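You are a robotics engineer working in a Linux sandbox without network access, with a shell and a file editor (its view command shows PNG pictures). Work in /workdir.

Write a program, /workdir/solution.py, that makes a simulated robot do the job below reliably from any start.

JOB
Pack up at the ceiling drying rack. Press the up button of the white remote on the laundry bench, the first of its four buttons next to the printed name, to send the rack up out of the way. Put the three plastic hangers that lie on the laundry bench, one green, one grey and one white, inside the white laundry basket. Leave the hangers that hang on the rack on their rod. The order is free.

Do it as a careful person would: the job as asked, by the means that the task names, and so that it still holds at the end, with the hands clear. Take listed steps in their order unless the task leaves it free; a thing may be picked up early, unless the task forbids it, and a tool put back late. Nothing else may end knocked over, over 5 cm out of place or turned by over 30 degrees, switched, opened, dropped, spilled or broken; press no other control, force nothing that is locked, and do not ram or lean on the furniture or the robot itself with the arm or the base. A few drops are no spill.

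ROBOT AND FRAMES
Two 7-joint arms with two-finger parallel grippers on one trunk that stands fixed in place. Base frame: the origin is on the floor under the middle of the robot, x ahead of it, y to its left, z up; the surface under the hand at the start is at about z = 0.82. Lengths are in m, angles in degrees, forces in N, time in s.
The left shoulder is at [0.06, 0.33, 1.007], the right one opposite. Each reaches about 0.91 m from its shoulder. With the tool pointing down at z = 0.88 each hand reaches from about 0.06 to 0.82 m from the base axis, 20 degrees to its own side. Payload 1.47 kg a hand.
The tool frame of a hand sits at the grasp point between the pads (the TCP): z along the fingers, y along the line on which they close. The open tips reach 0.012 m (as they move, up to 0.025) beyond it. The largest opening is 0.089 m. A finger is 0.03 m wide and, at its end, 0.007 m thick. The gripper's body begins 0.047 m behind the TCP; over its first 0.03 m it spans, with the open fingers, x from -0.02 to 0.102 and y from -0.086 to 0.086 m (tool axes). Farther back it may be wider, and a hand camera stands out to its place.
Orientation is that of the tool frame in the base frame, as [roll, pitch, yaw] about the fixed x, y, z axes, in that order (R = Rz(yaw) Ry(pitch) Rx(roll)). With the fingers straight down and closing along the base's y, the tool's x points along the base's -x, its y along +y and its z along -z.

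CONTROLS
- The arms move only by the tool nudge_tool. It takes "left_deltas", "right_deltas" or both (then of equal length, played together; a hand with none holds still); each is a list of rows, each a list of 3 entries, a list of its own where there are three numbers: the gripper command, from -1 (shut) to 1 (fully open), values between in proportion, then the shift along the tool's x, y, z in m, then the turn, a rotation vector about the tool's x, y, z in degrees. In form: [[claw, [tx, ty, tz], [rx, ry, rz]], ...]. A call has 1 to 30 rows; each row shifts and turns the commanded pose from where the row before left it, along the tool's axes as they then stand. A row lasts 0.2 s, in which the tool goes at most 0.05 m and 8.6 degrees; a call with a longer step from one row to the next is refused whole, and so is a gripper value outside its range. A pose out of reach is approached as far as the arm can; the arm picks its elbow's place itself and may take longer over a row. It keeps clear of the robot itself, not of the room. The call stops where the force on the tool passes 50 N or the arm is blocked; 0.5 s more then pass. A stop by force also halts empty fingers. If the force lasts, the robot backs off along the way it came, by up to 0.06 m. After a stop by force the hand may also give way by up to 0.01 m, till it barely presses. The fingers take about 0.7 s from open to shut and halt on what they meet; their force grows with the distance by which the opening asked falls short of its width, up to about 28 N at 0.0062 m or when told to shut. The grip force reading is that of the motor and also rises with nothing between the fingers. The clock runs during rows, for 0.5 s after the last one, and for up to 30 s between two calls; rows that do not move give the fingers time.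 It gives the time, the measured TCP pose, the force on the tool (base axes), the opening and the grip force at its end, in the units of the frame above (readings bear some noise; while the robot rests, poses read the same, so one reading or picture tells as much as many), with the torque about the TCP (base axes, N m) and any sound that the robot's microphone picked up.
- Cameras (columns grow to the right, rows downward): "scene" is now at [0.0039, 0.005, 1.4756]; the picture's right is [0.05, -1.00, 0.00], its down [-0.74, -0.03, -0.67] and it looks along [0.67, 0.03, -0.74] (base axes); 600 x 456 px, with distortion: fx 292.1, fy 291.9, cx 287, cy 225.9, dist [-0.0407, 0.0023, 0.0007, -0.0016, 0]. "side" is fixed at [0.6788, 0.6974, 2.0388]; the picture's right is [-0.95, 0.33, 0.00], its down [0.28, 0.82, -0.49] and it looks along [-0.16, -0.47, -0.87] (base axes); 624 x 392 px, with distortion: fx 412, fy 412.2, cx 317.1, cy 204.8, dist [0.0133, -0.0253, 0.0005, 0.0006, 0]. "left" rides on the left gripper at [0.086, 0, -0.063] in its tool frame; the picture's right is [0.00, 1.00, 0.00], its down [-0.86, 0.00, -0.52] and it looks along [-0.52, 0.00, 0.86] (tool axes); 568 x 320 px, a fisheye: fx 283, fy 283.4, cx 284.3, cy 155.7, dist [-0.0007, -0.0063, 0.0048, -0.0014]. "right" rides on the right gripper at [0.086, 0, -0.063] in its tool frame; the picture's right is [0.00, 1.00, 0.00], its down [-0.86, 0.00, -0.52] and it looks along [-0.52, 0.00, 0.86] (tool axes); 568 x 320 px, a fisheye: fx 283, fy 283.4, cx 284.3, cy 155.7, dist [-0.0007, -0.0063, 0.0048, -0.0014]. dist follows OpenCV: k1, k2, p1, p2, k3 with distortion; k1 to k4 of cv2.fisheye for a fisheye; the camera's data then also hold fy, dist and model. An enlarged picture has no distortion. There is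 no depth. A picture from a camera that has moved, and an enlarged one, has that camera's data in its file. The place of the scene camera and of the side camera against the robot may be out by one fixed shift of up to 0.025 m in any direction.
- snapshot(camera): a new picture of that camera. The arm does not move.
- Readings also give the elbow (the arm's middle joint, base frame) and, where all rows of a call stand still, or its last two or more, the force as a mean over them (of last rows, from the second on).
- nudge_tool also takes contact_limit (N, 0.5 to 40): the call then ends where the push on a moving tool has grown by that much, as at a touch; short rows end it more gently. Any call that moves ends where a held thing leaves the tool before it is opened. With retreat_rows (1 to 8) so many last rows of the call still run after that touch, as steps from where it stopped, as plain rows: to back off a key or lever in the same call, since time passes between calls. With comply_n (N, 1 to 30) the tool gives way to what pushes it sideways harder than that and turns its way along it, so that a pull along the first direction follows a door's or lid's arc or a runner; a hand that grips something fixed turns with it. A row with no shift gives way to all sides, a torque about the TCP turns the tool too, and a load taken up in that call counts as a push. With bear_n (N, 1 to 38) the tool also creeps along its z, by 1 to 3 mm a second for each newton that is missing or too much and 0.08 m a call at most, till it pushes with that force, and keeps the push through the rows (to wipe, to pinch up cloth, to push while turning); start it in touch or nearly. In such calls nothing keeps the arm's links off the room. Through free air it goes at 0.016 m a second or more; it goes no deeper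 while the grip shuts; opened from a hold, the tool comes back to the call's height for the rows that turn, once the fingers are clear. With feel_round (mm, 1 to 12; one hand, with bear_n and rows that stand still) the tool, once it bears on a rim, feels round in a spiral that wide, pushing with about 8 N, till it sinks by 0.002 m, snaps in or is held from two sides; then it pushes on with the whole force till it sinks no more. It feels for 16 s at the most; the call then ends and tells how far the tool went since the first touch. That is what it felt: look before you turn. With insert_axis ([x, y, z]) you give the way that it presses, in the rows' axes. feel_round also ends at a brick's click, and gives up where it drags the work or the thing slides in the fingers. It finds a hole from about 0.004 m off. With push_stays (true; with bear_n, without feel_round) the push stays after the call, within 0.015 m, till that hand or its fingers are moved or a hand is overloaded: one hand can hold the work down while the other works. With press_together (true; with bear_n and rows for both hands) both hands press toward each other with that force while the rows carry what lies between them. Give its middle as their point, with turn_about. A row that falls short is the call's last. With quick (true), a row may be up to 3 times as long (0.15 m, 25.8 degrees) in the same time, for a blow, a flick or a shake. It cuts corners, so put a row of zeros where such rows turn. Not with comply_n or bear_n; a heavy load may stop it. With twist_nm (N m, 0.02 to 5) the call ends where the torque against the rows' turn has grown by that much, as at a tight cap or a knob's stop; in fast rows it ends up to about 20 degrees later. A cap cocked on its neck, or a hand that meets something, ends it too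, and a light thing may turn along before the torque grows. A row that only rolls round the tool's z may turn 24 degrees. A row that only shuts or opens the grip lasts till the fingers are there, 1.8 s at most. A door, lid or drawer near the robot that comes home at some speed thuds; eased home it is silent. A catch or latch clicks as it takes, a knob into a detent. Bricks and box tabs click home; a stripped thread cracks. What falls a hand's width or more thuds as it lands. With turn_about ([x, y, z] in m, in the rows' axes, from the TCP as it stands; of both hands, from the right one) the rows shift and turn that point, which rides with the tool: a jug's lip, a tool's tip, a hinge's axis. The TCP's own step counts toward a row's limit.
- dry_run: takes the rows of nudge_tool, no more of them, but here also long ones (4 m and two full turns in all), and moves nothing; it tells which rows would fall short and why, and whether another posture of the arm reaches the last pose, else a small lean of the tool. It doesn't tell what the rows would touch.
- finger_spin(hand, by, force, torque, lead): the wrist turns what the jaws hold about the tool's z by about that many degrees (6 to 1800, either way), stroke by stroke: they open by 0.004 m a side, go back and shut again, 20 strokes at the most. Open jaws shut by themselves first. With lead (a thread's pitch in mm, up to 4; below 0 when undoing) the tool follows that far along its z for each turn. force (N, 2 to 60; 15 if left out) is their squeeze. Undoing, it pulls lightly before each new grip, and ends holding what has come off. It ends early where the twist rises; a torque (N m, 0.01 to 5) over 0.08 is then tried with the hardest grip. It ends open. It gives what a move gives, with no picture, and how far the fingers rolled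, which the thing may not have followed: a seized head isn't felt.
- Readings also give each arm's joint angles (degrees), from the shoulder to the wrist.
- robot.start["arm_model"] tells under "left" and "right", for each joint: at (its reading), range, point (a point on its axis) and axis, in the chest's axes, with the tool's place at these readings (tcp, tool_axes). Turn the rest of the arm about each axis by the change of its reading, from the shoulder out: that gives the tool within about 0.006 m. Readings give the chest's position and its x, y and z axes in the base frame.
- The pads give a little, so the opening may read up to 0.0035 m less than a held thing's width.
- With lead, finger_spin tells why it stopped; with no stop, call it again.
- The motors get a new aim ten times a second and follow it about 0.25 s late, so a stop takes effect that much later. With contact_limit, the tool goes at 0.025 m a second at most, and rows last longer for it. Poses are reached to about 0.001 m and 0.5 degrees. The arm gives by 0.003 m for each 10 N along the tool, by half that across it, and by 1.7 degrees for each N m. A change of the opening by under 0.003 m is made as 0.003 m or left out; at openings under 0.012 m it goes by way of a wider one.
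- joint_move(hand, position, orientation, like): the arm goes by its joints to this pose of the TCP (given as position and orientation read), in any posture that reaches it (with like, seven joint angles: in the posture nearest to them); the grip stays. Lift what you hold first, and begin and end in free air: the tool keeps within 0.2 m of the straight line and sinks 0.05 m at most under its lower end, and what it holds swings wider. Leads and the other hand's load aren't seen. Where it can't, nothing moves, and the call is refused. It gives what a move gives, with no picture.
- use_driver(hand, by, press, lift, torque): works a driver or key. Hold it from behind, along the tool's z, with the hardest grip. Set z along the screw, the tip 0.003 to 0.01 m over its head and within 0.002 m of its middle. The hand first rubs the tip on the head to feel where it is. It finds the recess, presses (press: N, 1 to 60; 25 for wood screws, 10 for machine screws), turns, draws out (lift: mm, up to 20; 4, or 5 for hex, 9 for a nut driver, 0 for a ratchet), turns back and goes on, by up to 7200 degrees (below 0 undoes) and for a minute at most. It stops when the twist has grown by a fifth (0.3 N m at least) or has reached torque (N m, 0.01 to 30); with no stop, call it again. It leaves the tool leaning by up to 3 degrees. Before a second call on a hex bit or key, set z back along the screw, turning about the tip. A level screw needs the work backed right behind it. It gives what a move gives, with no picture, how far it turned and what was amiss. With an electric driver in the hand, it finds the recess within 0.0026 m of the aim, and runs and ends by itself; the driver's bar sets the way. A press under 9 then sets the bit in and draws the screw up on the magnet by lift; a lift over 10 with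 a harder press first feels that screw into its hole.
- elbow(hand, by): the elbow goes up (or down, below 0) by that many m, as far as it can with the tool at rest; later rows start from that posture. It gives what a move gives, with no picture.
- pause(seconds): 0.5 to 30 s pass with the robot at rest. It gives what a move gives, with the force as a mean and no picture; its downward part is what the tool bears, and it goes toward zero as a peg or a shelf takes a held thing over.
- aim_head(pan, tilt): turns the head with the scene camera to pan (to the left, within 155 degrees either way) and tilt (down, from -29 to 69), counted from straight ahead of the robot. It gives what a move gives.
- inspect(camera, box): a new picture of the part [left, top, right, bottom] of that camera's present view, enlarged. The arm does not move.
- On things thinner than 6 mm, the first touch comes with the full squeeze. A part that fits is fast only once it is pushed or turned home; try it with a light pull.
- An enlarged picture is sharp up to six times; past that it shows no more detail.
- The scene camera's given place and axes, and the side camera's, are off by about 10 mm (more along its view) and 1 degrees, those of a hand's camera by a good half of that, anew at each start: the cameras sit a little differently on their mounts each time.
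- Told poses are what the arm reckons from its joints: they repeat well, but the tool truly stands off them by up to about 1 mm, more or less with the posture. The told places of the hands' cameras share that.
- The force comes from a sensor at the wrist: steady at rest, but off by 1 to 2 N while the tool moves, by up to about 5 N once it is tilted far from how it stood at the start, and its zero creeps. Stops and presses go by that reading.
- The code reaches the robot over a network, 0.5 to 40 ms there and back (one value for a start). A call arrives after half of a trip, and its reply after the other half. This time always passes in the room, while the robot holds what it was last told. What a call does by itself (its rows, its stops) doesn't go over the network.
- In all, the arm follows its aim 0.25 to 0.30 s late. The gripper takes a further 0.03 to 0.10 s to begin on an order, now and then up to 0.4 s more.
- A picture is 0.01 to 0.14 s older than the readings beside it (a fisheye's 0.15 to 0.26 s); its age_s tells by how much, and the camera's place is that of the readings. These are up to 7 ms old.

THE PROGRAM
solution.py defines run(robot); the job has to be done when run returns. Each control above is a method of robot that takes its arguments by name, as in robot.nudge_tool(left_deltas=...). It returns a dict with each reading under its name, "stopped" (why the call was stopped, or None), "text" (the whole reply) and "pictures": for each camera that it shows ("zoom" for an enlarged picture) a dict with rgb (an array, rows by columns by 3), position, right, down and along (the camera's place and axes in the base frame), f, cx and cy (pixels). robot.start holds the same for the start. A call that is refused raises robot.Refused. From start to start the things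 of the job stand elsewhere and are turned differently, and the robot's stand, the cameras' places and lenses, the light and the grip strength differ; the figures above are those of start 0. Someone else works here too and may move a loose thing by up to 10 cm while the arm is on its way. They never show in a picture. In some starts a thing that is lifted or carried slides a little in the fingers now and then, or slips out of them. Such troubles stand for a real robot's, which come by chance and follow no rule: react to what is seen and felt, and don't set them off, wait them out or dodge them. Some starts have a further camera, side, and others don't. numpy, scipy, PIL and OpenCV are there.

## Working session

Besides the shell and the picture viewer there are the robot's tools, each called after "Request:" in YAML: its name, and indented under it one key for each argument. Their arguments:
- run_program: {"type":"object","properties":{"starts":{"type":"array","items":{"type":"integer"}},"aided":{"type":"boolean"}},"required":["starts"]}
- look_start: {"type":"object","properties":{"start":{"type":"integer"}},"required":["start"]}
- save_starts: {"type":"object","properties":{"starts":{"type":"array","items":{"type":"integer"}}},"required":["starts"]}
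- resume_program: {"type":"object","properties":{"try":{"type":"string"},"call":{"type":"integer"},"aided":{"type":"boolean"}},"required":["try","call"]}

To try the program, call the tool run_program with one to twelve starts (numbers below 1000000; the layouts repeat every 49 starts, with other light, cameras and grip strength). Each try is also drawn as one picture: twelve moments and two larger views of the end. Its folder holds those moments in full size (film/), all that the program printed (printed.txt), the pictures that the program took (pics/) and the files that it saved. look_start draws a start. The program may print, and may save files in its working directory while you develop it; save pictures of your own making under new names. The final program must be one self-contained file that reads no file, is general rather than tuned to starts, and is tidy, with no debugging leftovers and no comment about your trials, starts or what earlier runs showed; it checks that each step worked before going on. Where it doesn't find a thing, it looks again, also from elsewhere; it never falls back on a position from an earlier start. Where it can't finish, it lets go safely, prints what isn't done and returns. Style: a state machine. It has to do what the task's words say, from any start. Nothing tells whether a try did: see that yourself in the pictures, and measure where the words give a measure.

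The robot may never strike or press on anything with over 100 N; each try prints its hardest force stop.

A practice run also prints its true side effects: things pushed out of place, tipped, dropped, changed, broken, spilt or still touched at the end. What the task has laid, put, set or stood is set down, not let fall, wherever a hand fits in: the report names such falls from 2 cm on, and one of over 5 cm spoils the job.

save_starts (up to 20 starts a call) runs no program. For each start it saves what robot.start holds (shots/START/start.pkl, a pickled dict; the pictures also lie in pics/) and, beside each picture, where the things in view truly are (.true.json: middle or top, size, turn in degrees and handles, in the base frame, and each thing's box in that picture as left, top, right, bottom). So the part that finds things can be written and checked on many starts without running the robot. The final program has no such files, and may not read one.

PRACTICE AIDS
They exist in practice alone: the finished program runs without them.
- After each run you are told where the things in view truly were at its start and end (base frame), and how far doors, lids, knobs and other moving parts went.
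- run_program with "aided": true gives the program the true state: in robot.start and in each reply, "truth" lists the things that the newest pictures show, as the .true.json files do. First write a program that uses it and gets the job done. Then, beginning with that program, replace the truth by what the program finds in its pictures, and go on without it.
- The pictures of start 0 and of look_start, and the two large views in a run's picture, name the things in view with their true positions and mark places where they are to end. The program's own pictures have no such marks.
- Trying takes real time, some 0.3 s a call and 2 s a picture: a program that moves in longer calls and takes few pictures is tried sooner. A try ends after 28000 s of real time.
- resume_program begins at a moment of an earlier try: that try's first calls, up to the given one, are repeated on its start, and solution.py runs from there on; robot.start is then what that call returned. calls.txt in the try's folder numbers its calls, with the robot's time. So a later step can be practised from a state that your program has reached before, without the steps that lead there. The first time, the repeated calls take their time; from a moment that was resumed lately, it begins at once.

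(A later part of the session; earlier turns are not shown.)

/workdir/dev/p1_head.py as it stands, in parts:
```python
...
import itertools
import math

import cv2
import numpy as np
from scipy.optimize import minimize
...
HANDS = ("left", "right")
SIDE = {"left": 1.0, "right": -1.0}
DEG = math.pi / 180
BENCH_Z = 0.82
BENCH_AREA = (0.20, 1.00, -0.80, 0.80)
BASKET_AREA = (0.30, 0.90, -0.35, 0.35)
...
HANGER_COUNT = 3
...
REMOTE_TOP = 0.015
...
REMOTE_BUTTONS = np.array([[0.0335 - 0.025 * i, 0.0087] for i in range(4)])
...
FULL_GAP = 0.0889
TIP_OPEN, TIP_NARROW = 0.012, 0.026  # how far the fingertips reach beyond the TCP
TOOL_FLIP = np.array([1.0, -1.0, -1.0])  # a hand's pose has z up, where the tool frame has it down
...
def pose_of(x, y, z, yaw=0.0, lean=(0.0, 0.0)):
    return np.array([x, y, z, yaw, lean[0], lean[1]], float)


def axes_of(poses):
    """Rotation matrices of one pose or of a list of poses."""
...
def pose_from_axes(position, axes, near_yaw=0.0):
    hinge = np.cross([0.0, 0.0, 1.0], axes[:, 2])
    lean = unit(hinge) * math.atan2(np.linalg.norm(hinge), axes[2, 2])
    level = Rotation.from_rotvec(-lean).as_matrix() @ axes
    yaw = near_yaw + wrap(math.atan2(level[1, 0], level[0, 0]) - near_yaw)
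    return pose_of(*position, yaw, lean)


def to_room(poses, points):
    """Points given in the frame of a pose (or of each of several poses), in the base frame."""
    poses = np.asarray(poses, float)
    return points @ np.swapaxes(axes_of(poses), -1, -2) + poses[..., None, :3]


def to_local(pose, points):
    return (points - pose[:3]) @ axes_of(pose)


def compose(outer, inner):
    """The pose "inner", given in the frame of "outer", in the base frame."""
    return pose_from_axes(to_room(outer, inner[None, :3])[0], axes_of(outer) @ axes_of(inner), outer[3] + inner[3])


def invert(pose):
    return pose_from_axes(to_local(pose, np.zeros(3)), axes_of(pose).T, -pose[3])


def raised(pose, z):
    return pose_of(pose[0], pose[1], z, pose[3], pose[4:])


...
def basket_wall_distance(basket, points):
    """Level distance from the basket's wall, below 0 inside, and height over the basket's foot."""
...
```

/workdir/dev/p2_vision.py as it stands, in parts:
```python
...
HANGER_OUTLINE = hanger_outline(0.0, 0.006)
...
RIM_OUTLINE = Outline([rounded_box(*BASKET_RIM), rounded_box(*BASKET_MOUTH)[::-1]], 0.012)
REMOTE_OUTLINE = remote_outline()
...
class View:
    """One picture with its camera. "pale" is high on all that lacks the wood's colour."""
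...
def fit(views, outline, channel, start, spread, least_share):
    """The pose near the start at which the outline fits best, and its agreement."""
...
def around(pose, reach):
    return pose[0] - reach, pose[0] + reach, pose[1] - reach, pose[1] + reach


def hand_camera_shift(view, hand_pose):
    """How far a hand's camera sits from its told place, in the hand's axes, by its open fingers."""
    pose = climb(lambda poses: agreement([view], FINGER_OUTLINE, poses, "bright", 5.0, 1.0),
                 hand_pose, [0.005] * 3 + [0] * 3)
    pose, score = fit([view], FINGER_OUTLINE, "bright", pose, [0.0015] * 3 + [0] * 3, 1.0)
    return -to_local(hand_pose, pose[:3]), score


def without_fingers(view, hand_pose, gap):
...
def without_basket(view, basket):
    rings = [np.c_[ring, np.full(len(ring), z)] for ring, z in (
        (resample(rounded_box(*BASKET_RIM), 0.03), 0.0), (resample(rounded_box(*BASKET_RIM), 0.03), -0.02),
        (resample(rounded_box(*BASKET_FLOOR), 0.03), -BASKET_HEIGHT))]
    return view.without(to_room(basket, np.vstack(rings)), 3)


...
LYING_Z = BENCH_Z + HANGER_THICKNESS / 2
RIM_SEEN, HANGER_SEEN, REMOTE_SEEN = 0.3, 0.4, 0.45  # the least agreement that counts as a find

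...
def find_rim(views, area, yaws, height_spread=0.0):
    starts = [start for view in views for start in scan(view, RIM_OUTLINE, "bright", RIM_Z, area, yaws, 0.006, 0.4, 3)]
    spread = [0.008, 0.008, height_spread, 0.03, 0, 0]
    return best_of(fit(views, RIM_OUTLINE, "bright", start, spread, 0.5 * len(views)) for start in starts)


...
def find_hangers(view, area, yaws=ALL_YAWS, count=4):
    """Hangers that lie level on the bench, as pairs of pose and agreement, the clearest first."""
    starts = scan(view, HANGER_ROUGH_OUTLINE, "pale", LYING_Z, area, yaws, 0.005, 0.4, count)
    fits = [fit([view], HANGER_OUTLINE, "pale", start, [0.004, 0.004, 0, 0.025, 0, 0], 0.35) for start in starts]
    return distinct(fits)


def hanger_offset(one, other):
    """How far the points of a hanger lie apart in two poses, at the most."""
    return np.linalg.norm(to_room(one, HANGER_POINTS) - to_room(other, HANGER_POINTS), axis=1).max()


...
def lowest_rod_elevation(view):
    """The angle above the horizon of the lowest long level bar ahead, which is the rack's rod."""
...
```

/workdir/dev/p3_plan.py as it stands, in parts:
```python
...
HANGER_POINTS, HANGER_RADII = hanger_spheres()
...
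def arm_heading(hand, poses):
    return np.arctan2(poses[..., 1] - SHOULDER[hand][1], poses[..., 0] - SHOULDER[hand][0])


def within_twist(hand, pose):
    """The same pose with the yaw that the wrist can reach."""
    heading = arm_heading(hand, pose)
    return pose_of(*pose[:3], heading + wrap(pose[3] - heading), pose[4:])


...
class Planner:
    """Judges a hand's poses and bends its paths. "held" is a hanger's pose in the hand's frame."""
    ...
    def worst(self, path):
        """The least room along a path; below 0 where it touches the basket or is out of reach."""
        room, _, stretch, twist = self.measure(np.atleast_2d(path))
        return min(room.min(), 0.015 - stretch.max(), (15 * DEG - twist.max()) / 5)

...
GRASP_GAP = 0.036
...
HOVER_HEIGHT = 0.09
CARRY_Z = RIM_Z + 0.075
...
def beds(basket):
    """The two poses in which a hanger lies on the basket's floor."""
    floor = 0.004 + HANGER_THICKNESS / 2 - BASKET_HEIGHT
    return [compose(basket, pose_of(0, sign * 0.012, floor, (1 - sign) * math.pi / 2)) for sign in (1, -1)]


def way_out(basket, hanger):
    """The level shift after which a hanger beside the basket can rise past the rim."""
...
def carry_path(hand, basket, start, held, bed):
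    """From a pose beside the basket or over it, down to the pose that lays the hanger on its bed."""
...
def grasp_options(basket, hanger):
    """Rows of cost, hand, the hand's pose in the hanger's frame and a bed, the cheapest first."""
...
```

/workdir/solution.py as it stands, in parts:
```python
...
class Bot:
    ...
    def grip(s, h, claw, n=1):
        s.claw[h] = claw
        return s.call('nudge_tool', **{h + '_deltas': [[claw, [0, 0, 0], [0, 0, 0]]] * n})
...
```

```bash
cd /workdir/dev; cat > p4_body.py <<'EOF'

# ---------------------------------------------------------------- the robot

class Body:
    """The robot, its newest readings and the corrections to its cameras' places."""

    def __init__(self, robot):
        self.robot, self.readings = robot, robot.start
        self.asked_gaps = {hand: FULL_GAP for hand in HANDS}
        self.camera_shifts = {camera: np.zeros(3) for camera in (*HANDS, "scene")}

    def call(self, control, **arguments):
        reply = getattr(self.robot, control)(**arguments)
        if "left_position" in reply:
            self.readings = reply
        return reply

    def gap(self, hand):
        return self.readings[hand + "_finger_gap"]

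    def pose(self, hand):
        position = np.array(self.readings[hand + "_position"], float)
        axes = Rotation.from_euler("xyz", self.readings[hand + "_orientation"], degrees=True).as_matrix()
        twist = SIDE[hand] * self.readings[hand + "_joint angles"][6] * DEG
        return pose_from_axes(position, axes * TOOL_FLIP, arm_heading(hand, position) + twist)

    def row(self, hand, start, end):
        axes = axes_of(start) * TOOL_FLIP
        turn = Rotation.from_matrix(axes.T @ (axes_of(end) * TOOL_FLIP)).as_rotvec(degrees=True)
        claw = 2 * self.asked_gaps[hand] / FULL_GAP - 1
        return [claw, ((end[:3] - start[:3]) @ axes).tolist(), turn.tolist()]

    def move(self, hand, path, gap=None, step=0.04, **options):
        """Leads a hand through the poses. Tells whether it got to the last one."""
        if gap is not None:
            self.asked_gaps[hand] = min(gap, FULL_GAP)
        poses = [self.pose(hand)]
        for pose in np.atleast_2d(path):
            change = pose - poses[-1]
            count = max(np.linalg.norm(change[:3]) / step, np.linalg.norm(change[3:]) / (7.5 * DEG), 1)
            poses += list(np.linspace(poses[-1], pose, math.ceil(count) + 1)[1:])
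        poses.append(poses[-1])
        rows = [self.row(hand, start, end) for start, end in zip(poses, poses[1:])]
        for first in range(0, len(rows), 30):
            reply = self.call("nudge_tool", **{hand + "_deltas": rows[first:first + 30]}, **options)
            aim = poses[min(first + 30, len(rows))]
            if reply["stopped"] or np.linalg.norm(self.pose(hand)[:3] - aim[:3]) > 0.008:
                print("   move ended", hand, reply["stopped"], self.pose(hand), aim, reply["text"][-300:] if not reply["stopped"] else "")  #DBG
                return False
        return True

    def move_to_height(self, hand, z, **options):
        return self.move(hand, raised(self.pose(hand), z), **options)

    def set_gap(self, hand, gap):
        self.asked_gaps[hand] = min(gap, FULL_GAP)
        still = self.row(hand, self.pose(hand), self.pose(hand))
        self.call("nudge_tool", **{hand + "_deltas": [[still[0], [0, 0, 0], [0, 0, 0]]] * 3})

    def raw_view(self, camera):
        return View(self.call("snapshot", camera=camera)["pictures"][camera])

    def corrected(self, camera, view):
        view, shift = copy.copy(view), self.camera_shifts[camera]
        if camera not in HANDS:
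            view.position = view.position + shift
            return view
        view.position = view.position + axes_of(self.pose(camera)) @ shift
        return without_fingers(view, self.pose(camera), self.gap(camera))

    def view(self, camera):
        return self.corrected(camera, self.raw_view(camera))
EOF
cat > p5_job.py <<'EOF'

# ---------------------------------------------------------------- the job

class State(Enum):
    FIND_BASKET = auto()
    FIND_REMOTE = auto()
    AIM_AT_BUTTON = auto()
    PRESS_BUTTON = auto()
    WATCH_RACK = auto()
    FIND_HANGER = auto()
    AIM_AT_HANGER = auto()
    GRASP = auto()
    LIFT = auto()
    CARRY = auto()
    SET_DOWN = auto()
    VERIFY = auto()
    FINISH = auto()


# Poses of the left hand; the right hand's are their mirror images.
BASKET_LOOKOUTS = [pose_of(0.30, 0.13, 1.28, -180 * DEG), pose_of(0.36, 0.20, 1.30, -140 * DEG)]
BENCH_LOOKOUTS = [pose_of(0.45, 0.47, 1.17, 90 * DEG, (15 * DEG, 0)),
                  pose_of(0.58, 0.50, 1.12, 90 * DEG, (15 * DEG, 0)),
                  pose_of(0.30, 0.28, 1.20, 90 * DEG, (10 * DEG, 0))]
BENCH_GAZE, RACK_GAZE = {"pan": 0, "tilt": 48}, {"pan": 0, "tilt": -10}
RACK_UP_ELEVATION = 25 * DEG
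PRESS_FORCES = (12, 25, 38)
BUTTON_Z = BENCH_Z + REMOTE_TOP + 0.002


def for_hand(hand, pose):
    return pose * [1, SIDE[hand], 1, SIDE[hand], SIDE[hand], 1]


class Job:
    def __init__(self, robot):
        self.body = Body(robot)
        self.visits = Counter()
        self.basket = self.remote = self.hanger = self.held = self.bed = None
        self.hand = "left"
        self.rack_is_up = False
        self.packed = 0

    def run(self):
        state = State.FIND_BASKET
        while state is not None:
            self.visits[state] += 1
            if self.visits[state] > 25 and state is not State.FINISH:
                state = State.FINISH
                continue
            print("== %.1f" % self.body.readings["time"], state.name, self.hand)  #DBG
            state = getattr(self, state.name.lower())()

    # ------------------------------------------------------------ shared moves

    def travel(self, hand, goal, gap=None):
        """Takes an empty hand to a pose, round the basket."""
        start = self.body.pose(hand)
        if np.abs(goal - start).max() < 0.01 and gap is None:
            return True
        vias = [start, goal]
        planner = Planner(hand, self.basket, max(self.body.gap(hand), gap or 0))
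        if planner.worst(np.linspace(start, goal, 20)) < min(planner.worst(vias), 0.02) - 0.005:
            vias = [start, raised(start, max(start[2], CARRY_Z)), raised(goal, max(goal[2], CARRY_Z)), goal]
        return self.body.move(hand, planner.path(vias), gap)

    def park(self, lookout=BENCH_LOOKOUTS[0]):
        for hand in sorted(HANDS, key=lambda hand: hand != self.hand):
            self.travel(hand, for_hand(hand, lookout))

    def bench_views(self):
        """Views of the bench, one by one, from ever other places."""
        for lookout in BENCH_LOOKOUTS:
            self.park(lookout)
            for camera in (*HANDS, "scene"):
                yield without_basket(self.body.view(camera), self.basket)

    def follow_basket(self):
        """Looks whether the basket still stands where it did. Tells how far it has moved."""
        yaws = self.basket[3] + np.arange(-30, 31, 3) * DEG
        pose, score = find_rim([self.body.view("scene")], around(self.basket, 0.15), yaws)
        moved = np.linalg.norm(to_room(pose, RIM_OUTLINE.points) - to_room(self.basket, RIM_OUTLINE.points), axis=1).max()
        print("   basket", pose[:4], "score %.2f moved %.3f" % (score, moved), T.basket(pose))  #DBG
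        if score < RIM_SEEN or moved < 0.005:
            return 0.0
        self.basket = pose
        return moved

    # ------------------------------------------------------------ states

    def find_basket(self):
        body = self.body
        body.call("aim_head", **BENCH_GAZE)
        views = []
        for hand in HANDS:
            view = body.raw_view(hand)
            shift, score = hand_camera_shift(view, body.pose(hand))
            print("   calib", hand, shift * 1000, score)  #DBG
            if score > FINGERS_SEEN:
                body.camera_shifts[hand] = shift
            views.append(body.corrected(hand, view))
        basket, score = find_rim(views, BASKET_AREA, np.arange(-90, 90, 3) * DEG)
        print("   basket", basket[:4], score, T.basket(basket))  #DBG
        if score < RIM_SEEN:
            return State.FINISH
        self.basket = basket
        for hand in HANDS:
            body.move(hand, for_hand(hand, BENCH_LOOKOUTS[0]), gap=GRASP_GAP)
        seen, score = find_rim([body.raw_view("scene")], around(basket, 0.06), basket[3] + np.arange(-4, 5, 2) * DEG, 0.01)
        print("   scene", (basket - seen)[:4], score)  #DBG
        body.camera_shifts["scene"] = (basket - seen)[:3]
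        return State.FIND_REMOTE

    def find_remote(self):
        for view in self.bench_views():
            self.remote, score = find_remote(view, BENCH_AREA)
            print("   remote", self.remote[:4], score, T.remote(self.remote))  #DBG
            if score > REMOTE_SEEN:
                return State.AIM_AT_BUTTON
        return State.FIND_HANGER

    def aim_at_button(self):
        body = self.body
        for height in (0.07, 0.015):
            hand, press = press_pose(self.basket, self.remote)
            if hand != self.hand:
                self.park()
            self.hand = hand
            self.travel(hand, raised(press, press[2] + height), gap=0.0)
            seen, score = find_remote(body.view(hand), around(self.remote, 0.13))
            print("   remote", seen[:4], score, T.remote(seen))  #DBG
            if score < REMOTE_SEEN:
                return State.FIND_REMOTE
            moved = np.linalg.norm(to_room(seen, REMOTE_OUTLINE.points) - to_room(self.remote, REMOTE_OUTLINE.points), axis=1).max()
            self.remote = seen
            if moved > 0.3 * height:
                return State.AIM_AT_BUTTON
        return State.PRESS_BUTTON

    def press_button(self):
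        body, hand = self.body, self.hand
        force = PRESS_FORCES[min(self.visits[State.PRESS_BUTTON], len(PRESS_FORCES)) - 1]
        press = press_pose(self.basket, self.remote)[1]
        body.move(hand, raised(press, press[2] + 0.008), step=0.004)
        body.move(hand, raised(press, press[2] - 0.016), step=0.002, contact_limit=force)
        print("   pressed", body.pose(hand)[2], [l for l in body.readings["text"].split("\n") if "heard" in l])  #DBG
        body.move_to_height(hand, press[2] + 0.07)
        return State.WATCH_RACK

    def watch_rack(self):
        body = self.body
        self.park()
        body.call("aim_head", **RACK_GAZE)
        body.call("pause", seconds=15)
        before = None
        for _ in range(10):
            elevation = lowest_rod_elevation(body.view("scene"))
            print("   rod", elevation / DEG)  #DBG
            if before is not None and abs(elevation - before) < 0.5 * DEG:
                break
            before = elevation
            body.call("pause", seconds=4)
        body.call("aim_head", **BENCH_GAZE)
        self.rack_is_up = elevation > RACK_UP_ELEVATION
        if self.rack_is_up or self.visits[State.PRESS_BUTTON] > len(PRESS_FORCES):
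            return State.FIND_HANGER
        return State.FIND_REMOTE

    def find_hanger(self):
        for view in self.bench_views():
            found = find_hangers(view, BENCH_AREA)
            print("   hangers", [(pose[:4], round(float(score), 2), T.hanger(pose)) for pose, score in found])  #DBG
            if found:
                self.hanger = found[0][0]
                return State.AIM_AT_HANGER
        return State.VERIFY

    def aim_at_hanger(self):
        body = self.body
        _, hand, grip, self.bed = grasp_options(self.basket, self.hanger)[0]
        if hand != self.hand:
            self.park()
        self.hand, self.held = hand, invert(grip)
        take = within_twist(hand, compose(self.hanger, grip))
        self.travel(hand, raised(take, take[2] + HOVER_HEIGHT), gap=GRASP_GAP)
        view = without_basket(body.view(hand), self.basket)
        found = find_hangers(view, around(self.hanger, 0.12), self.hanger[3] + np.arange(-45, 46, 3) * DEG, 3)
        print("   grip", grip[:4], "hangers", [(pose[:4], round(float(score), 2), T.hanger(pose)) for pose, score in found])  #DBG
        if not found:
            return State.FIND_HANGER
        moved = hanger_offset(found[0][0], self.hanger)
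        self.hanger = found[0][0]
        return State.GRASP if moved < 0.03 else State.AIM_AT_HANGER

    def grasp(self):
        body, hand = self.body, self.hand
        take = within_twist(hand, compose(self.hanger, invert(self.held)))
        body.move(hand, [raised(take, take[2] + 0.04), raised(take, take[2] + 0.012)], step=0.025)
        body.move(hand, raised(take, take[2] - 0.010), step=0.003, contact_limit=3)
        touch = body.pose(hand)[2]
        print("   touch %.4f" % touch)  #DBG
        if abs(touch - take[2]) < 0.0035:
            body.move(hand, raised(take, touch + 0.0005))
            body.set_gap(hand, 0.0)
            print("   gap", body.gap(hand), T.held(body.pose(hand)))  #DBG
            if self.holds():
                return State.LIFT
        body.move_to_height(hand, take[2] + HOVER_HEIGHT, gap=GRASP_GAP)
        return State.AIM_AT_HANGER

    def holds(self):
        return self.body.asked_gaps[self.hand] == 0 and self.body.gap(self.hand) > 0.002

    def lift(self):
        body, hand = self.body, self.hand
        start = body.pose(hand)
        pinned = basket_wall_distance(self.basket, to_room(self.hanger, HANGER_POINTS))[0].min() < 0.01
        off_bench = raised(start, start[2] + (0.001 if pinned else 0.02))
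        out = off_bench + np.r_[way_out(self.basket, self.hanger), 0, 0, 0]
        body.move(hand, [off_bench, out, raised(out, start[2] + 0.06)], step=0.015)
        if not self.holds():
            return self.lost()
        view = without_basket(body.view(hand), self.basket)
        seen, score = fit([view], HANGER_OUTLINE, "pale", compose(body.pose(hand), self.held), [0.003, 0.003, 0.001, 0.02, 0.04, 0.04], 0.35)
        print("   in hand", compose(invert(body.pose(hand)), seen), score, T.held(body.pose(hand)))  #DBG
        return State.CARRY

    def lost(self):
        print("   LOST", self.body.pose(self.hand), T.all())  #DBG
        self.body.set_gap(self.hand, GRASP_GAP)
        return State.FIND_HANGER

    def carry(self):
        body, hand = self.body, self.hand
        self.bed = min(beds(self.basket), key=lambda bed: hanger_offset(bed, self.bed))
        path, room = carry_path(hand, self.basket, body.pose(hand), self.held, self.bed)
        over = np.flatnonzero(path[:, 2] > CARRY_Z - 0.02)[-1]
        body.move(hand, path[:over + 1])
        print("   room", room, body.gap(hand), T.held(body.pose(hand)))  #DBG
        if not self.holds():
            return self.lost()
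        if self.follow_basket() > 0.015:
            return State.CARRY
        body.view(hand)  #DBG
        print("   ", T.held(body.pose(hand)))  #DBG
        return State.SET_DOWN

    def set_down(self):
        body, hand = self.body, self.hand
        self.bed = min(beds(self.basket), key=lambda bed: hanger_offset(bed, self.bed))
        path, room = carry_path(hand, self.basket, body.pose(hand), self.held, self.bed)
        end = path[-1]
        body.move(hand, path[:-1])
        print("   low", body.gap(hand), T.held(body.pose(hand)))  #DBG
        if self.holds():
            body.move(hand, raised(end, end[2] - 0.01), step=0.004, contact_limit=3)
        print("   down %.4f" % (body.pose(hand)[2] - end[2]), body.gap(hand), T.held(body.pose(hand)))  #DBG
        if not self.holds():
            self.lost()
        body.set_gap(hand, body.gap(hand) + 0.012)
        body.move(hand, [raised(body.pose(hand), end[2] + 0.04), *path[-3::-1]], step=0.03)
        body.view(hand)  #DBG
        print("   ", T.all())  #DBG
        self.packed += 1
        return State.VERIFY if self.packed >= HANGER_COUNT else State.FIND_HANGER

    def verify(self):
        return State.FINISH

    def finish(self):
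        if self.basket is not None:
            self.park()
        print("rack", self.rack_is_up, "packed", self.packed)


def run(robot):
    robot = T.wrap(robot)  #DBG
    Job(robot).run()
    T.save()  #DBG
EOF
cat >> p3_plan.py <<'EOF'


def press_pose(basket, remote):
    """The hand, and its pose with the shut fingertips on the up button, a little toward the name."""
    tip = to_room(remote, np.array([[*(REMOTE_BUTTONS[0] + [0.002, 0]), 0.002 + TIP_NARROW]]))[0]
    options = []
    for hand, turn in itertools.product(HANDS, (90 * DEG, -90 * DEG)):
        pose = within_twist(hand, pose_of(*tip, remote[3] + turn))
        strain = Planner(hand, basket, 0.0).strain(np.array([pose, raised(pose, pose[2] + 0.07)])).sum()
        options.append((strain + 0.0002 * (pose[3] - SIDE[hand] * 60 * DEG) ** 2, hand, pose))
    return min(options, key=lambda option: option[0])[1:]
EOF
python - <<'EOF'
s=open('p1_head.py').read()
s=s.replace("import math\n","import math\nfrom collections import Counter\nfrom enum import Enum, auto\n"); open('p1_head.py','w').write(s)
s=open('p2_vision.py').read()
s=s.replace("RIM_SEEN, HANGER_SEEN, REMOTE_SEEN = 0.3, 0.4, 0.45 ","FINGERS_SEEN, RIM_SEEN, HANGER_SEEN, REMOTE_SEEN = 0.4, 0.25, 0.4, 0.45 "); open('p2_vision.py','w').write(s)
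EOF
cat > dbg.py <<'EOF'

import pickle as _pickle
np.set_printoptions(precision=3, suppress=True, linewidth=220)
class _T:
    def __init__(s): s.log = []; s.things = []; s.remote_t = None; s.basket_t = None
    def wrap(s, robot):
        class W:
            start = robot.start; Refused = robot.Refused
            def __getattr__(w, name):
                def f(**kw):
                    r = getattr(robot, name)(**kw); s.note(name, kw, r); return r
                return f
        s.note('start', {}, robot.start); return W()
    def note(s, name, kw, r):
        s.log.append((name, kw, {k: v for k, v in r.items() if k != 'pictures'}))
        s.things = r.get('truth') or []
        for l in r.get('text', '').split('\n'):
            if 'heard' in l: print('   [%d %.1f] %s' % (len(s.log) - 1, r.get('time', -1), l))
        for t in s.things:
            if t['name'] == 'laundry basket': s.basket_t = t
            if t['name'] == 'rack up button': s.remote_t = t
    def hs(s): return [t for t in s.things if t['name'] == 'plastic hanger' and t['centre'][2] < 1.3]
    def basket(s, p):
        t = s.basket_t
        return '' if t is None else 'err %s %.1f' % ((p[:2] - t['centre'][:2]) * 1000, wrap(p[3] - t['yaw'] * DEG, math.pi) / DEG)
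    def remote(s, p):
        t = s.remote_t
        return '' if t is None else 'err %s' % ((to_room(p, np.array([[*REMOTE_BUTTONS[0], 0]]))[0, :2] - t['centre'][:2]) * 1000)
    def hanger(s, p):
        if not s.hs(): return ''
        t = min(s.hs(), key=lambda t: np.linalg.norm(p[:3] - t['centre']))
        return 'err %s %.1f' % (np.round((p[:3] - t['centre']) * 1000), wrap(p[3] - t['yaw'] * DEG) / DEG)
    def held(s, p):
        if not s.hs(): return ''
        t = min(s.hs(), key=lambda t: np.linalg.norm(p[:3] - t['centre']))
        return 'true %s yaw %.0f tilt %s span %.3f' % (to_local(p, np.array(t['centre'])), wrap(t['yaw'] * DEG - p[3]) / DEG, t['tilt'], t['foot_top_z'][1] - t['foot_top_z'][0])
    def all(s): return [(t['centre'], t['yaw'], t['tilt'], t['foot_top_z']) for t in s.hs()]
    def save(s): _pickle.dump(s.log, open('log.pkl', 'wb'))
T = _T()
EOF
cat > build.py <<'EOF'
import sys
PARTS=['p1_head','p2_vision','p3_plan','p4_body','p5_job']
def text(parts): return '\n'.join(open('/workdir/dev/'+p+'.py').read() for p in parts)
def module(parts=PARTS+['dbg']):
    import types
    m=types.ModuleType('sol'); exec(compile(text(parts),'sol','exec'),m.__dict__); return m
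if __name__=='__main__':
    if 'final' in sys.argv: t=''.join(l for l in text(PARTS).splitlines(True) if '#DBG' not in l)
    else: t=text(PARTS+['dbg'])
    compile(t,'s','exec'); open('/workdir/solution.py','w').write(t); print(len(t.splitlines()),'lines')
EOF
python build.py
```

```text
1008 lines
```

Request:
run_program:
  starts: [0]
  aided: true

```text
start 0: the program ran to its end; ended at 233 s after 105 calls; force stops 0; side effects: none; picture: runs/009_start0/film.png
truly, at the start (base frame, m): plastic hanger middle [0.492, -0.424, 0.823], turned -86.0 degrees; laundry basket middle [0.56, 0.016, 0.955], turned -174.0 degrees; plastic hanger middle [0.721, -0.398, 0.823], turned -86.0 degrees; plastic hanger middle [0.461, 0.436, 0.823], turned -86.0 degrees
truly, at the end (base frame, m): rack up button middle [0.675, 0.329, 0.836], slid to -0.0 (shut 0.0, open 0.002); plastic hanger middle [0.564, 0.003, 0.833], turned -174.0 degrees; laundry basket middle [0.56, 0.016, 0.955], turned -174.0 degrees; plastic hanger middle [0.545, 0.002, 0.839], turned -170.0 degrees; plastic hanger middle [0.566, -0.001, 0.827], turned 5.0 degrees; rack light button middle [0.601, 0.323, 0.836], slid to -0.0 (shut 0.0, open 0.002); rack down button middle [0.626, 0.325, 0.836], slid to -0.0 (shut 0.0, open 0.002); rack stop button middle [0.651, 0.327, 0.836], slid to -0.0 (shut 0.0, open 0.002); drying rack remote middle [0.642, 0.318, 0.827], turned -86.0 degrees
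truly, parts that move: rack up button slides from 0 (shut) to 2 (open) mm: -0 at the start, -0 to 1.3 on the way, -0 at the end; rack light button slides from 0 (shut) to 2 (open) mm: -0 at the start, -0 to 0.2 on the way, -0 at the end; rack down button slides from 0 (shut) to 2 (open) mm: -0 at the start, -0 to -0 on the way, -0 at the end; rack stop button slides from 0 (shut) to 2 (open) mm: -0 at the start, -0 to -0 on the way, -0 at the end; fan swing button slides from 0 (shut) to 2 (open) mm: -0 at the start, -0 to -0 on the way, -0 at the end; fan speed button slides from 0 (shut) to 2 (open) mm: -0 at the start, -0 to -0 on the way, -0 at the end; fan remote power button slides from 0 (shut) to 2 (open) mm: -0 at the start, -0 to -0 on the way, -0 at the end; peg jaw turns from 0 (shut) to 16 (open) degrees: -0 at the start, -0 to -0 on the way, -0 at the end
79 -0.4    0.844  1.641  0.    -0.002] [ 0.679 -0.4    0.836  1.642  0.     0.   ] 
   touch 0.8444
   gap 0.0048 true [-0.001 -0.042 -0.022] yaw 180 tilt 90 span 0.006
== 186.0 LIFT right
   move ended right stopped in row 6 (right hand): the held thing left the tool; the commanded pose is now the measured one [ 0.679 -0.41   0.892  1.641  0.    -0.002] [ 0.679 -0.41   0.905  1.642  0.    -0.002] 
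   LOST [ 0.679 -0.41   0.892  1.641  0.    -0.002] [([0.564, 0.003, 0.833], -174.0, 90, [0.83, 0.836]), ([0.713, -0.405, 0.823], -86.0, 90, [0.82, 0.826]), ([0.566, -0.001, 0.827], 5.0, 90, [0.824, 0.83])]
== 189.0 FIND_HANGER right
   hangers []
   hangers [(array([ 0.713, -0.405,  0.823,  4.782]), 0.76, 'err [ 0. -0.  0.] -0.0')]
== 195.4 AIM_AT_HANGER right
   grip [ 0.    -0.043  0.023  3.142] hangers [(array([ 0.714, -0.404,  0.823,  4.779]), 0.7, 'err [ 1.  1. -0.] -0.2')]
== 202.9 GRASP right
   move ended right stopped in row 8 (right hand): the force on the tool changed by as much as was asked; the commanded pose now lies on the row's line, as far along as the tool got [ 0.672 -0.408  0.844  1.639 -0.     0.003] [ 0.672 -0.407  0.836  1.638  0.     0.   ] 
   touch 0.8444
   gap 0.0048 true [-0.001 -0.042 -0.022] yaw -180 tilt 90 span 0.006
== 209.4 LIFT right
   in hand [ 0.001 -0.042 -0.021 -3.145 -0.016 -0.007] 0.6370190040662854 true [-0.001 -0.042 -0.023] yaw 179 tilt 90 span 0.007
== 211.4 CARRY right
   room 0.014539519637988926 0.0048 true [ 0.    -0.045 -0.022] yaw 179 tilt 91 span 0.032
   basket [0.561 0.016 1.09  0.111] score 0.66 moved 0.001 err [ 0.934 -0.038] 0.4
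    true [ 0.    -0.037 -0.051] yaw -180 tilt 89 span 0.033
== 218.2 SET_DOWN right
   [100 219.0] heard: thud
   move ended right stopped in row 1 (right hand): the held thing left the tool; the commanded pose is now the measured one [ 0.538  0.013  1.147  0.168  0.025 -0.054] [0.557 0.046 0.89  0.114 0.    0.   ] 
   low 0.0 true [-0.013 -0.017 -0.307] yaw -180 tilt 90 span 0.007
   down 0.2965 0.0 true [-0.013 -0.017 -0.307] yaw -180 tilt 90 span 0.007
   LOST [ 0.538  0.013  1.147  0.168  0.025 -0.054] [([0.564, 0.003, 0.833], -174.0, 90, [0.83, 0.836]), ([0.545, 0.002, 0.839], -170.0, 90, [0.836, 0.843]), ([0.566, -0.001, 0.827], 5.0, 90, [0.824, 0.83])]
    [([0.564, 0.003, 0.833], -174.0, 90, [0.83, 0.836]), ([0.545, 0.002, 0.839], -170.0, 90, [0.836, 0.843]), ([0.566, -0.001, 0.827], 5.0, 90, [0.824, 0.83])]
== 227.1 VERIFY right
== 227.1 FINISH right
rack True packed 3
```

```bash
cd /workdir; cut -c1-260 runs/009_start0/printed.txt | sed 's/stopped in row.*tool got/TOUCH/'
```

```text
== 0.0 FIND_BASKET left
   calib left [-5.51  -1.779 -6.547] 0.8719850984780639
   calib right [-1.199 -1.732 -3.299] 0.823290739573903
   basket [0.561 0.016 1.09  0.114] 0.5911248585905515 err [ 0.64  -0.149] 0.5
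   scene [ 0.014  0.008 -0.021  0.002] 0.6951536301529954
== 19.6 FIND_REMOTE left
   remote [0.642 0.318 0.835 0.078] 0.8205478789474389 err [-1.5    0.271]
== 19.6 AIM_AT_BUTTON left
   remote [0.643 0.319 0.835 0.073] 0.6680583498385781 err [-0.313  0.764]
   remote [0.644 0.318 0.835 0.07 ] 0.5028497390729996 err [ 0.316 -0.304]
== 25.7 PRESS_BUTTON left
   [15 29.8] heard: click
   move ended left TOUCH [ 0.68   0.329  0.861  1.642  0.002 -0.009] [0.678 0.329 0.847 1.641 0.    0.  
   pressed 0.8612 ['heard: click']
== 31.0 WATCH_RACK left
   rod 31.799634154359566
   rod 31.799634154359566
== 58.0 FIND_HANGER left
   hangers [(array([0.46 , 0.435, 0.823, 4.779]), 0.77, 'err [-1. -1.  0.] -0.2'), (array([0.469, 0.307, 0.823, 4.782]), 0.44, 'err [   8. -129.    0.] -0.0')]
== 58.0 AIM_AT_HANGER left
   grip [ 0.    -0.043  0.023  0.   ] hangers [(array([0.461, 0.437, 0.823, 4.779]), 0.67, 'err [0. 1. 0.] -0.2')]
== 69.6 GRASP left
   move ended left TOUCH [ 0.419  0.434  0.845 -1.508 -0.004  0.002] [ 0.419  0.435  0.836 -1.504  0.    
   touch 0.8452
   gap 0.0048 true [ 0.002  0.043 -0.023] yaw -0 tilt 90 span 0.006
== 76.0 LIFT left
   in hand [ 0.002  0.042 -0.021 -0.001  0.019 -0.002] 0.6800720307923502 true [ 0.001  0.043 -0.023] yaw -0 tilt 90 span 0.006
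== 78.0 CARRY left
   [34 82.6] heard: click, thud, thud
   move ended left stopped in row 19 (left hand): the held thing left the tool; the commanded pose is now the measured one [ 0.48   0.24   1.165 -0.794 -0.007  0.   ] [ 0.543  0.012  1.152  0.046 -0.021 -0.032] 
   room 0.014407865920363458 0.0 true [-0.001  0.112 -0.326] yaw 60 tilt 91 span 0.030
   LOST [ 0.48   0.24   1.165 -0.794 -0.007  0.   ] [([0.492, -0.424, 0.823], -86.0, 90, [0.82, 0.826]), ([0.721, -0.398, 0.823], -86.0, 90, [0.82, 0.826]), ([0.559, 0.317, 0.838], 14.0, 91, [0.823, 0.853])]
== 84.2 FIND_HANGER left
   hangers [(array([0.56 , 0.312, 0.823, 3.384]), 0.62, 'err [  2.  -4. -18.] 179.9')]
== 93.0 AIM_AT_HANGER left
   grip [ 0.095 -0.028  0.023  2.854] hangers [(array([0.554, 0.317, 0.823, 3.39 ]), 0.49, 'err [ -4.   1. -18.] -179.8')]
== 97.5 GRASP left
   move ended left TOUCH [ 0.455  0.321  0.845 -0.038  0.002  0.002] [ 0.455  0.32   0.836 -0.04   0.    
   touch 0.8454
   gap 0.0144 true [ 0.103 -0.002 -0.006] yaw 15 tilt 81 span 0.041
== 103.7 LIFT left
   in hand [ 0.089  0.003 -0.025 -2.846 -0.029  0.024] 0.5348744598841835 true [ 0.103 -0.002 -0.006] yaw 15 tilt 81 span 0.039
== 106.1 CARRY left
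   room 0.018037037037037018 0.0144 true [ 0.104 -0.002 -0.006] yaw 15 tilt 81 span 0.039
   basket [0.561 0.016 1.09  0.111] score 0.65 moved 0.001 err [ 0.914 -0.261] 0.3
    true [ 0.104 -0.002 -0.006] yaw 15 tilt 81 span 0.039
== 111.7 SET_DOWN left
   low 0.0144 true [ 0.104 -0.003 -0.006] yaw 15 tilt 81 span 0.038
   move ended left TOUCH [ 0.465  0.021  0.85  -0.176 -0.002  0.   ] [ 0.464  0.02   0.84  -0.174  0.   
   down 0.0000 0.0144 true [ 0.103 -0.002 -0.006] yaw 15 tilt 82 span 0.038
    [([0.492, -0.424, 0.823], -86.0, 90, [0.82, 0.826]), ([0.721, -0.398, 0.823], -86.0, 90, [0.82, 0.826]), ([0.566, -0.001, 0.827], 5.0, 90, [0.824, 0.83])]
== 122.5 FIND_HANGER left
   hangers []
   hangers [(array([ 0.492, -0.425,  0.823,  4.79 ]), 0.8, 'err [-0. -1.  0.] 0.5'), (array([ 0.72 , -0.398,  0.823,  4.792]), 0.77, 'err [-1. -0.  0.] 0.6')]
== 127.5 AIM_AT_HANGER left
   grip [ 0.    -0.043  0.023  3.142] hangers [(array([ 0.493, -0.424,  0.823,  4.786]), 0.71, 'err [ 1. -0.  0.] 0.2')]
== 139.7 GRASP right
   move ended right TOUCH [ 0.451 -0.427  0.845  1.642 -0.003 -0.   ] [ 0.451 -0.427  0.836  1.644  0.  
   touch 0.8447
   gap 0.0048 true [-0.    -0.042 -0.022] yaw 179 tilt 90 span 0.006
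== 146.1 LIFT right
   in hand [ 0.    -0.042 -0.021 -3.145 -0.019 -0.004] 0.6643812472971077 true [-0.    -0.042 -0.022] yaw 179 tilt 90 span 0.008
== 148.0 CARRY right
   room 0.014488310231109178 0.0048 true [ 0.001 -0.045 -0.022] yaw 180 tilt 91 span 0.027
   basket [0.561 0.016 1.09  0.11 ] score 0.66 moved 0.001 err [ 0.808 -0.119] 0.3
    true [ 0.001 -0.045 -0.021] yaw 180 tilt 91 span 0.028
== 155.1 SET_DOWN right
   low 0.0048 true [ 0.001 -0.044 -0.022] yaw 180 tilt 90 span 0.010
   move ended right TOUCH [ 0.558  0.047  0.855  0.112 -0.001 -0.007] [0.557 0.046 0.84  0.114 0.    0.
   down 0.0052 0.0048 true [ 0.001 -0.045 -0.022] yaw 180 tilt 90 span 0.006
    [([0.564, 0.003, 0.833], -174.0, 90, [0.83, 0.836]), ([0.721, -0.398, 0.823], -86.0, 90, [0.82, 0.826]), ([0.566, -0.001, 0.827], 5.0, 90, [0.824, 0.83])]
== 166.7 FIND_HANGER right
   hangers []
   hangers [(array([ 0.721, -0.398,  0.823,  4.789]), 0.77, 'err [-0. -0.  0.] 0.4'), (array([ 0.508, -0.311,  0.823,  1.64 ]), 0.43, 'err [-213.   87.   -0.] 180.0')]
== 171.9 AIM_AT_HANGER right
   grip [ 0.    -0.043  0.023  3.142] hangers [(array([ 0.721, -0.397,  0.823,  4.784]), 0.68, 'err [0. 1. 0.] 0.1')]
== 179.7 GRASP right
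   move ended right TOUCH [ 0.679 -0.4    0.844  1.641  0.    -0.002] [ 0.679 -0.4    0.836  1.642  0.  
   touch 0.8444
   gap 0.0048 true [-0.001 -0.042 -0.022] yaw 180 tilt 90 span 0.006
== 186.0 LIFT right
   move ended right stopped in row 6 (right hand): the held thing left the tool; the commanded pose is now the measured one [ 0.679 -0.41   0.892  1.641  0.    -0.002] [ 0.679 -0.41   0.905  1.642  0.    -0.002] 
   LOST [ 0.679 -0.41   0.892  1.641  0.    -0.002] [([0.564, 0.003, 0.833], -174.0, 90, [0.83, 0.836]), ([0.713, -0.405, 0.823], -86.0, 90, [0.82, 0.826]), ([0.566, -0.001, 0.827], 5.0, 90, [0.824, 0.83])]
== 189.0 FIND_HANGER right
   hangers []
   hangers [(array([ 0.713, -0.405,  0.823,  4.782]), 0.76, 'err [ 0. -0.  0.] -0.0')]
== 195.4 AIM_AT_HANGER right
   grip [ 0.    -0.043  0.023  3.142] hangers [(array([ 0.714, -0.404,  0.823,  4.779]), 0.7, 'err [ 1.  1. -0.] -0.2')]
== 202.9 GRASP right
   move ended right TOUCH [ 0.672 -0.408  0.844  1.639 -0.     0.003] [ 0.672 -0.407  0.836  1.638  0.  
   touch 0.8444
   gap 0.0048 true [-0.001 -0.042 -0.022] yaw -180 tilt 90 span 0.006
== 209.4 LIFT right
   in hand [ 0.001 -0.042 -0.021 -3.145 -0.016 -0.007] 0.6370190040662854 true [-0.001 -0.042 -0.023] yaw 179 tilt 90 span 0.007
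== 211.4 CARRY right
   room 0.014539519637988926 0.0048 true [ 0.    -0.045 -0.022] yaw 179 tilt 91 span 0.032
   basket [0.561 0.016 1.09  0.111] score 0.66 moved 0.001 err [ 0.934 -0.038] 0.4
    true [ 0.    -0.037 -0.051] yaw -180 tilt 89 span 0.033
== 218.2 SET_DOWN right
   [100 219.0] heard: thud
   move ended right stopped in row 1 (right hand): the held thing left the tool; the commanded pose is now the measured one [ 0.538  0.013  1.147  0.168  0.025 -0.054] [0.557 0.046 0.89  0.114 0.    0.   ] 
   low 0.0 true [-0.013 -0.017 -0.307] yaw -180 tilt 90 span 0.007
   down 0.2965 0.0 true [-0.013 -0.017 -0.307] yaw -180 tilt 90 span 0.007
   LOST [ 0.538  0.013  1.147  0.168  0.025 -0.054] [([0.564, 0.003, 0.833], -174.0, 90, [0.83, 0.836]), ([0.545, 0.002, 0.839], -170.0, 90, [0.836, 0.843]), ([0.566, -0.001, 0.827], 5.0, 90, [0.824, 0.83])]
    [([0.564, 0.003, 0.833], -174.0, 90, [0.83, 0.836]), ([0.545, 0.002, 0.839], -170.0, 90, [0.836, 0.843]), ([0.566, -0.001, 0.827], 5.0, 90, [0.824, 0.83])]
== 227.1 VERIFY right
== 227.1 FINISH right
rack True packed 3
```

View /workdir/runs/009_start0/film.png

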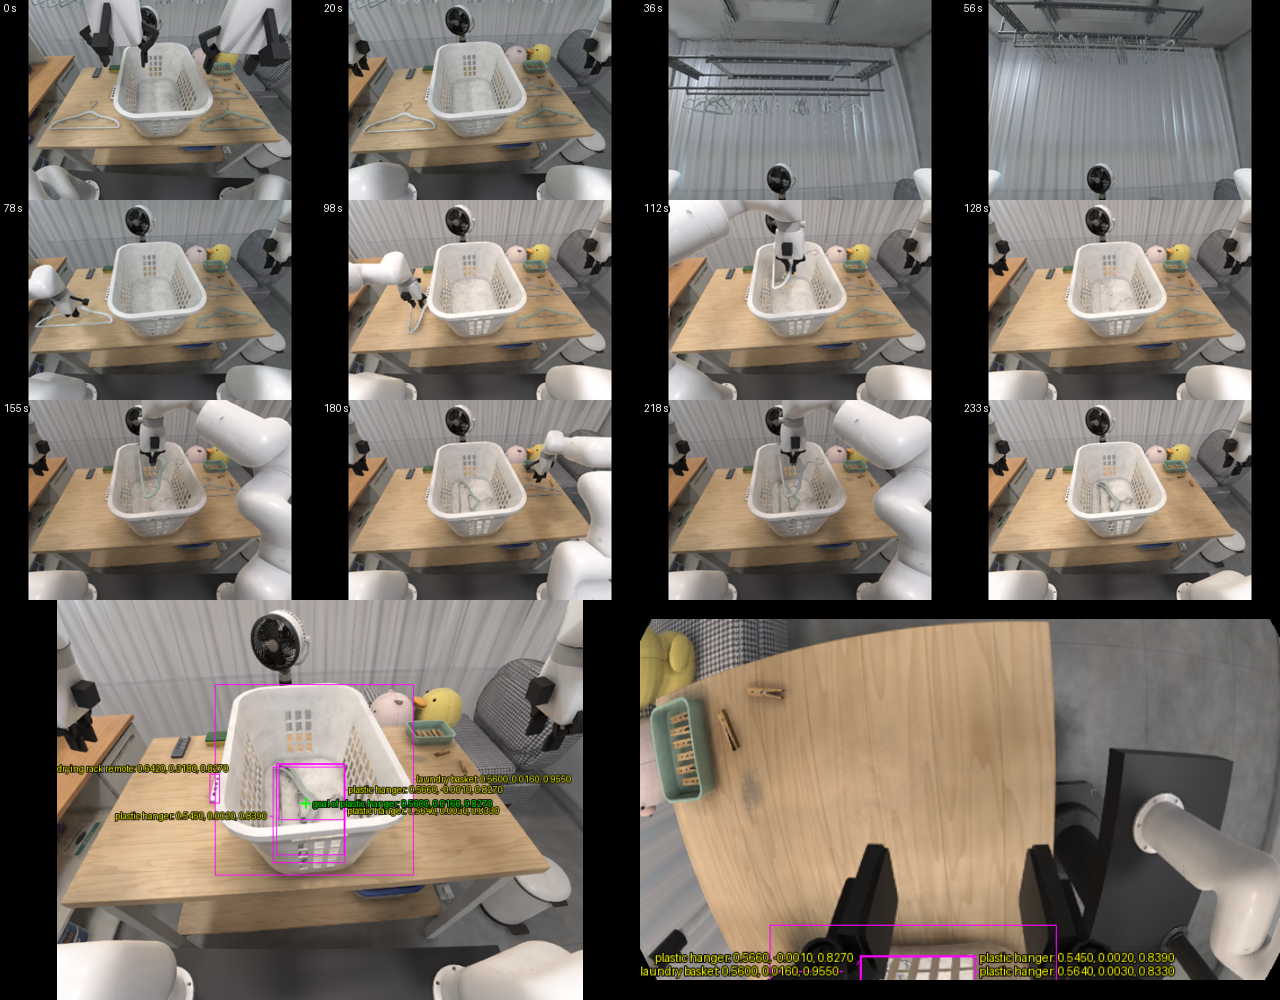

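```bash
cd /workdir/dev; cat > x4.py <<'EOF'

def run(robot):
    robot = T.wrap(robot)
    job = Job(robot); body = job.body
    job.find_basket()
    hand = job.hand = "left"
    def truth():
        body.call("snapshot", camera="left")
        t = max(T.hs(), key=lambda t: t['centre'][1]); return pose_of(*t['centre'], t['yaw'] * DEG)
    for name, (x, y, h) in [("inner", (0, -0.0425, 0)), ("shoulder", (0.095, -0.0275, -16.5)), ("neck", (0.05, -0.0105, -31)), ("inner", (0, -0.0425, 0)), ("shoulder", (-0.095, -0.0275, 16.5))]:
        H = truth(); grip = pose_of(x, y, GRASP_HEIGHT, h * DEG + math.pi)
        take = within_twist(hand, compose(H, grip))
        body.move(hand, [raised(take, take[2] + 0.06), raised(take, take[2] + 0.012)], gap=0.036 if name != "neck" else 0.03)
        body.move(hand, raised(take, take[2] - 0.010), step=0.003, contact_limit=3)
        touch = body.pose(hand)[2]
        body.move(hand, raised(take, touch + 0.0005)); body.set_gap(hand, 0.0)
        print(name, 'touch', touch, 'gap', body.gap(hand), body.readings['left_gripper_force'], T.held(body.pose(hand)))
        body.move(hand, raised(take, touch + 0.04))
        for i in range(12):
            if i % 2: body.move(hand, [raised(take, touch + 0.07), raised(take, touch + 0.04)] * 4, step=0.03)
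            else: body.call("pause", seconds=3)
            print('    %.1f' % body.readings['time'], body.gap(hand), T.held(body.pose(hand)))
            if body.gap(hand) < 0.002: break
        body.move(hand, raised(take, touch + 0.003)); body.set_gap(hand, 0.036)
        body.move(hand, raised(take, touch + 0.15))
EOF
python - <<'EOF'
from build import *
open('/workdir/solution.py','w').write(text(PARTS+['dbg','x4']))
EOF
```

```text
(no output)
```

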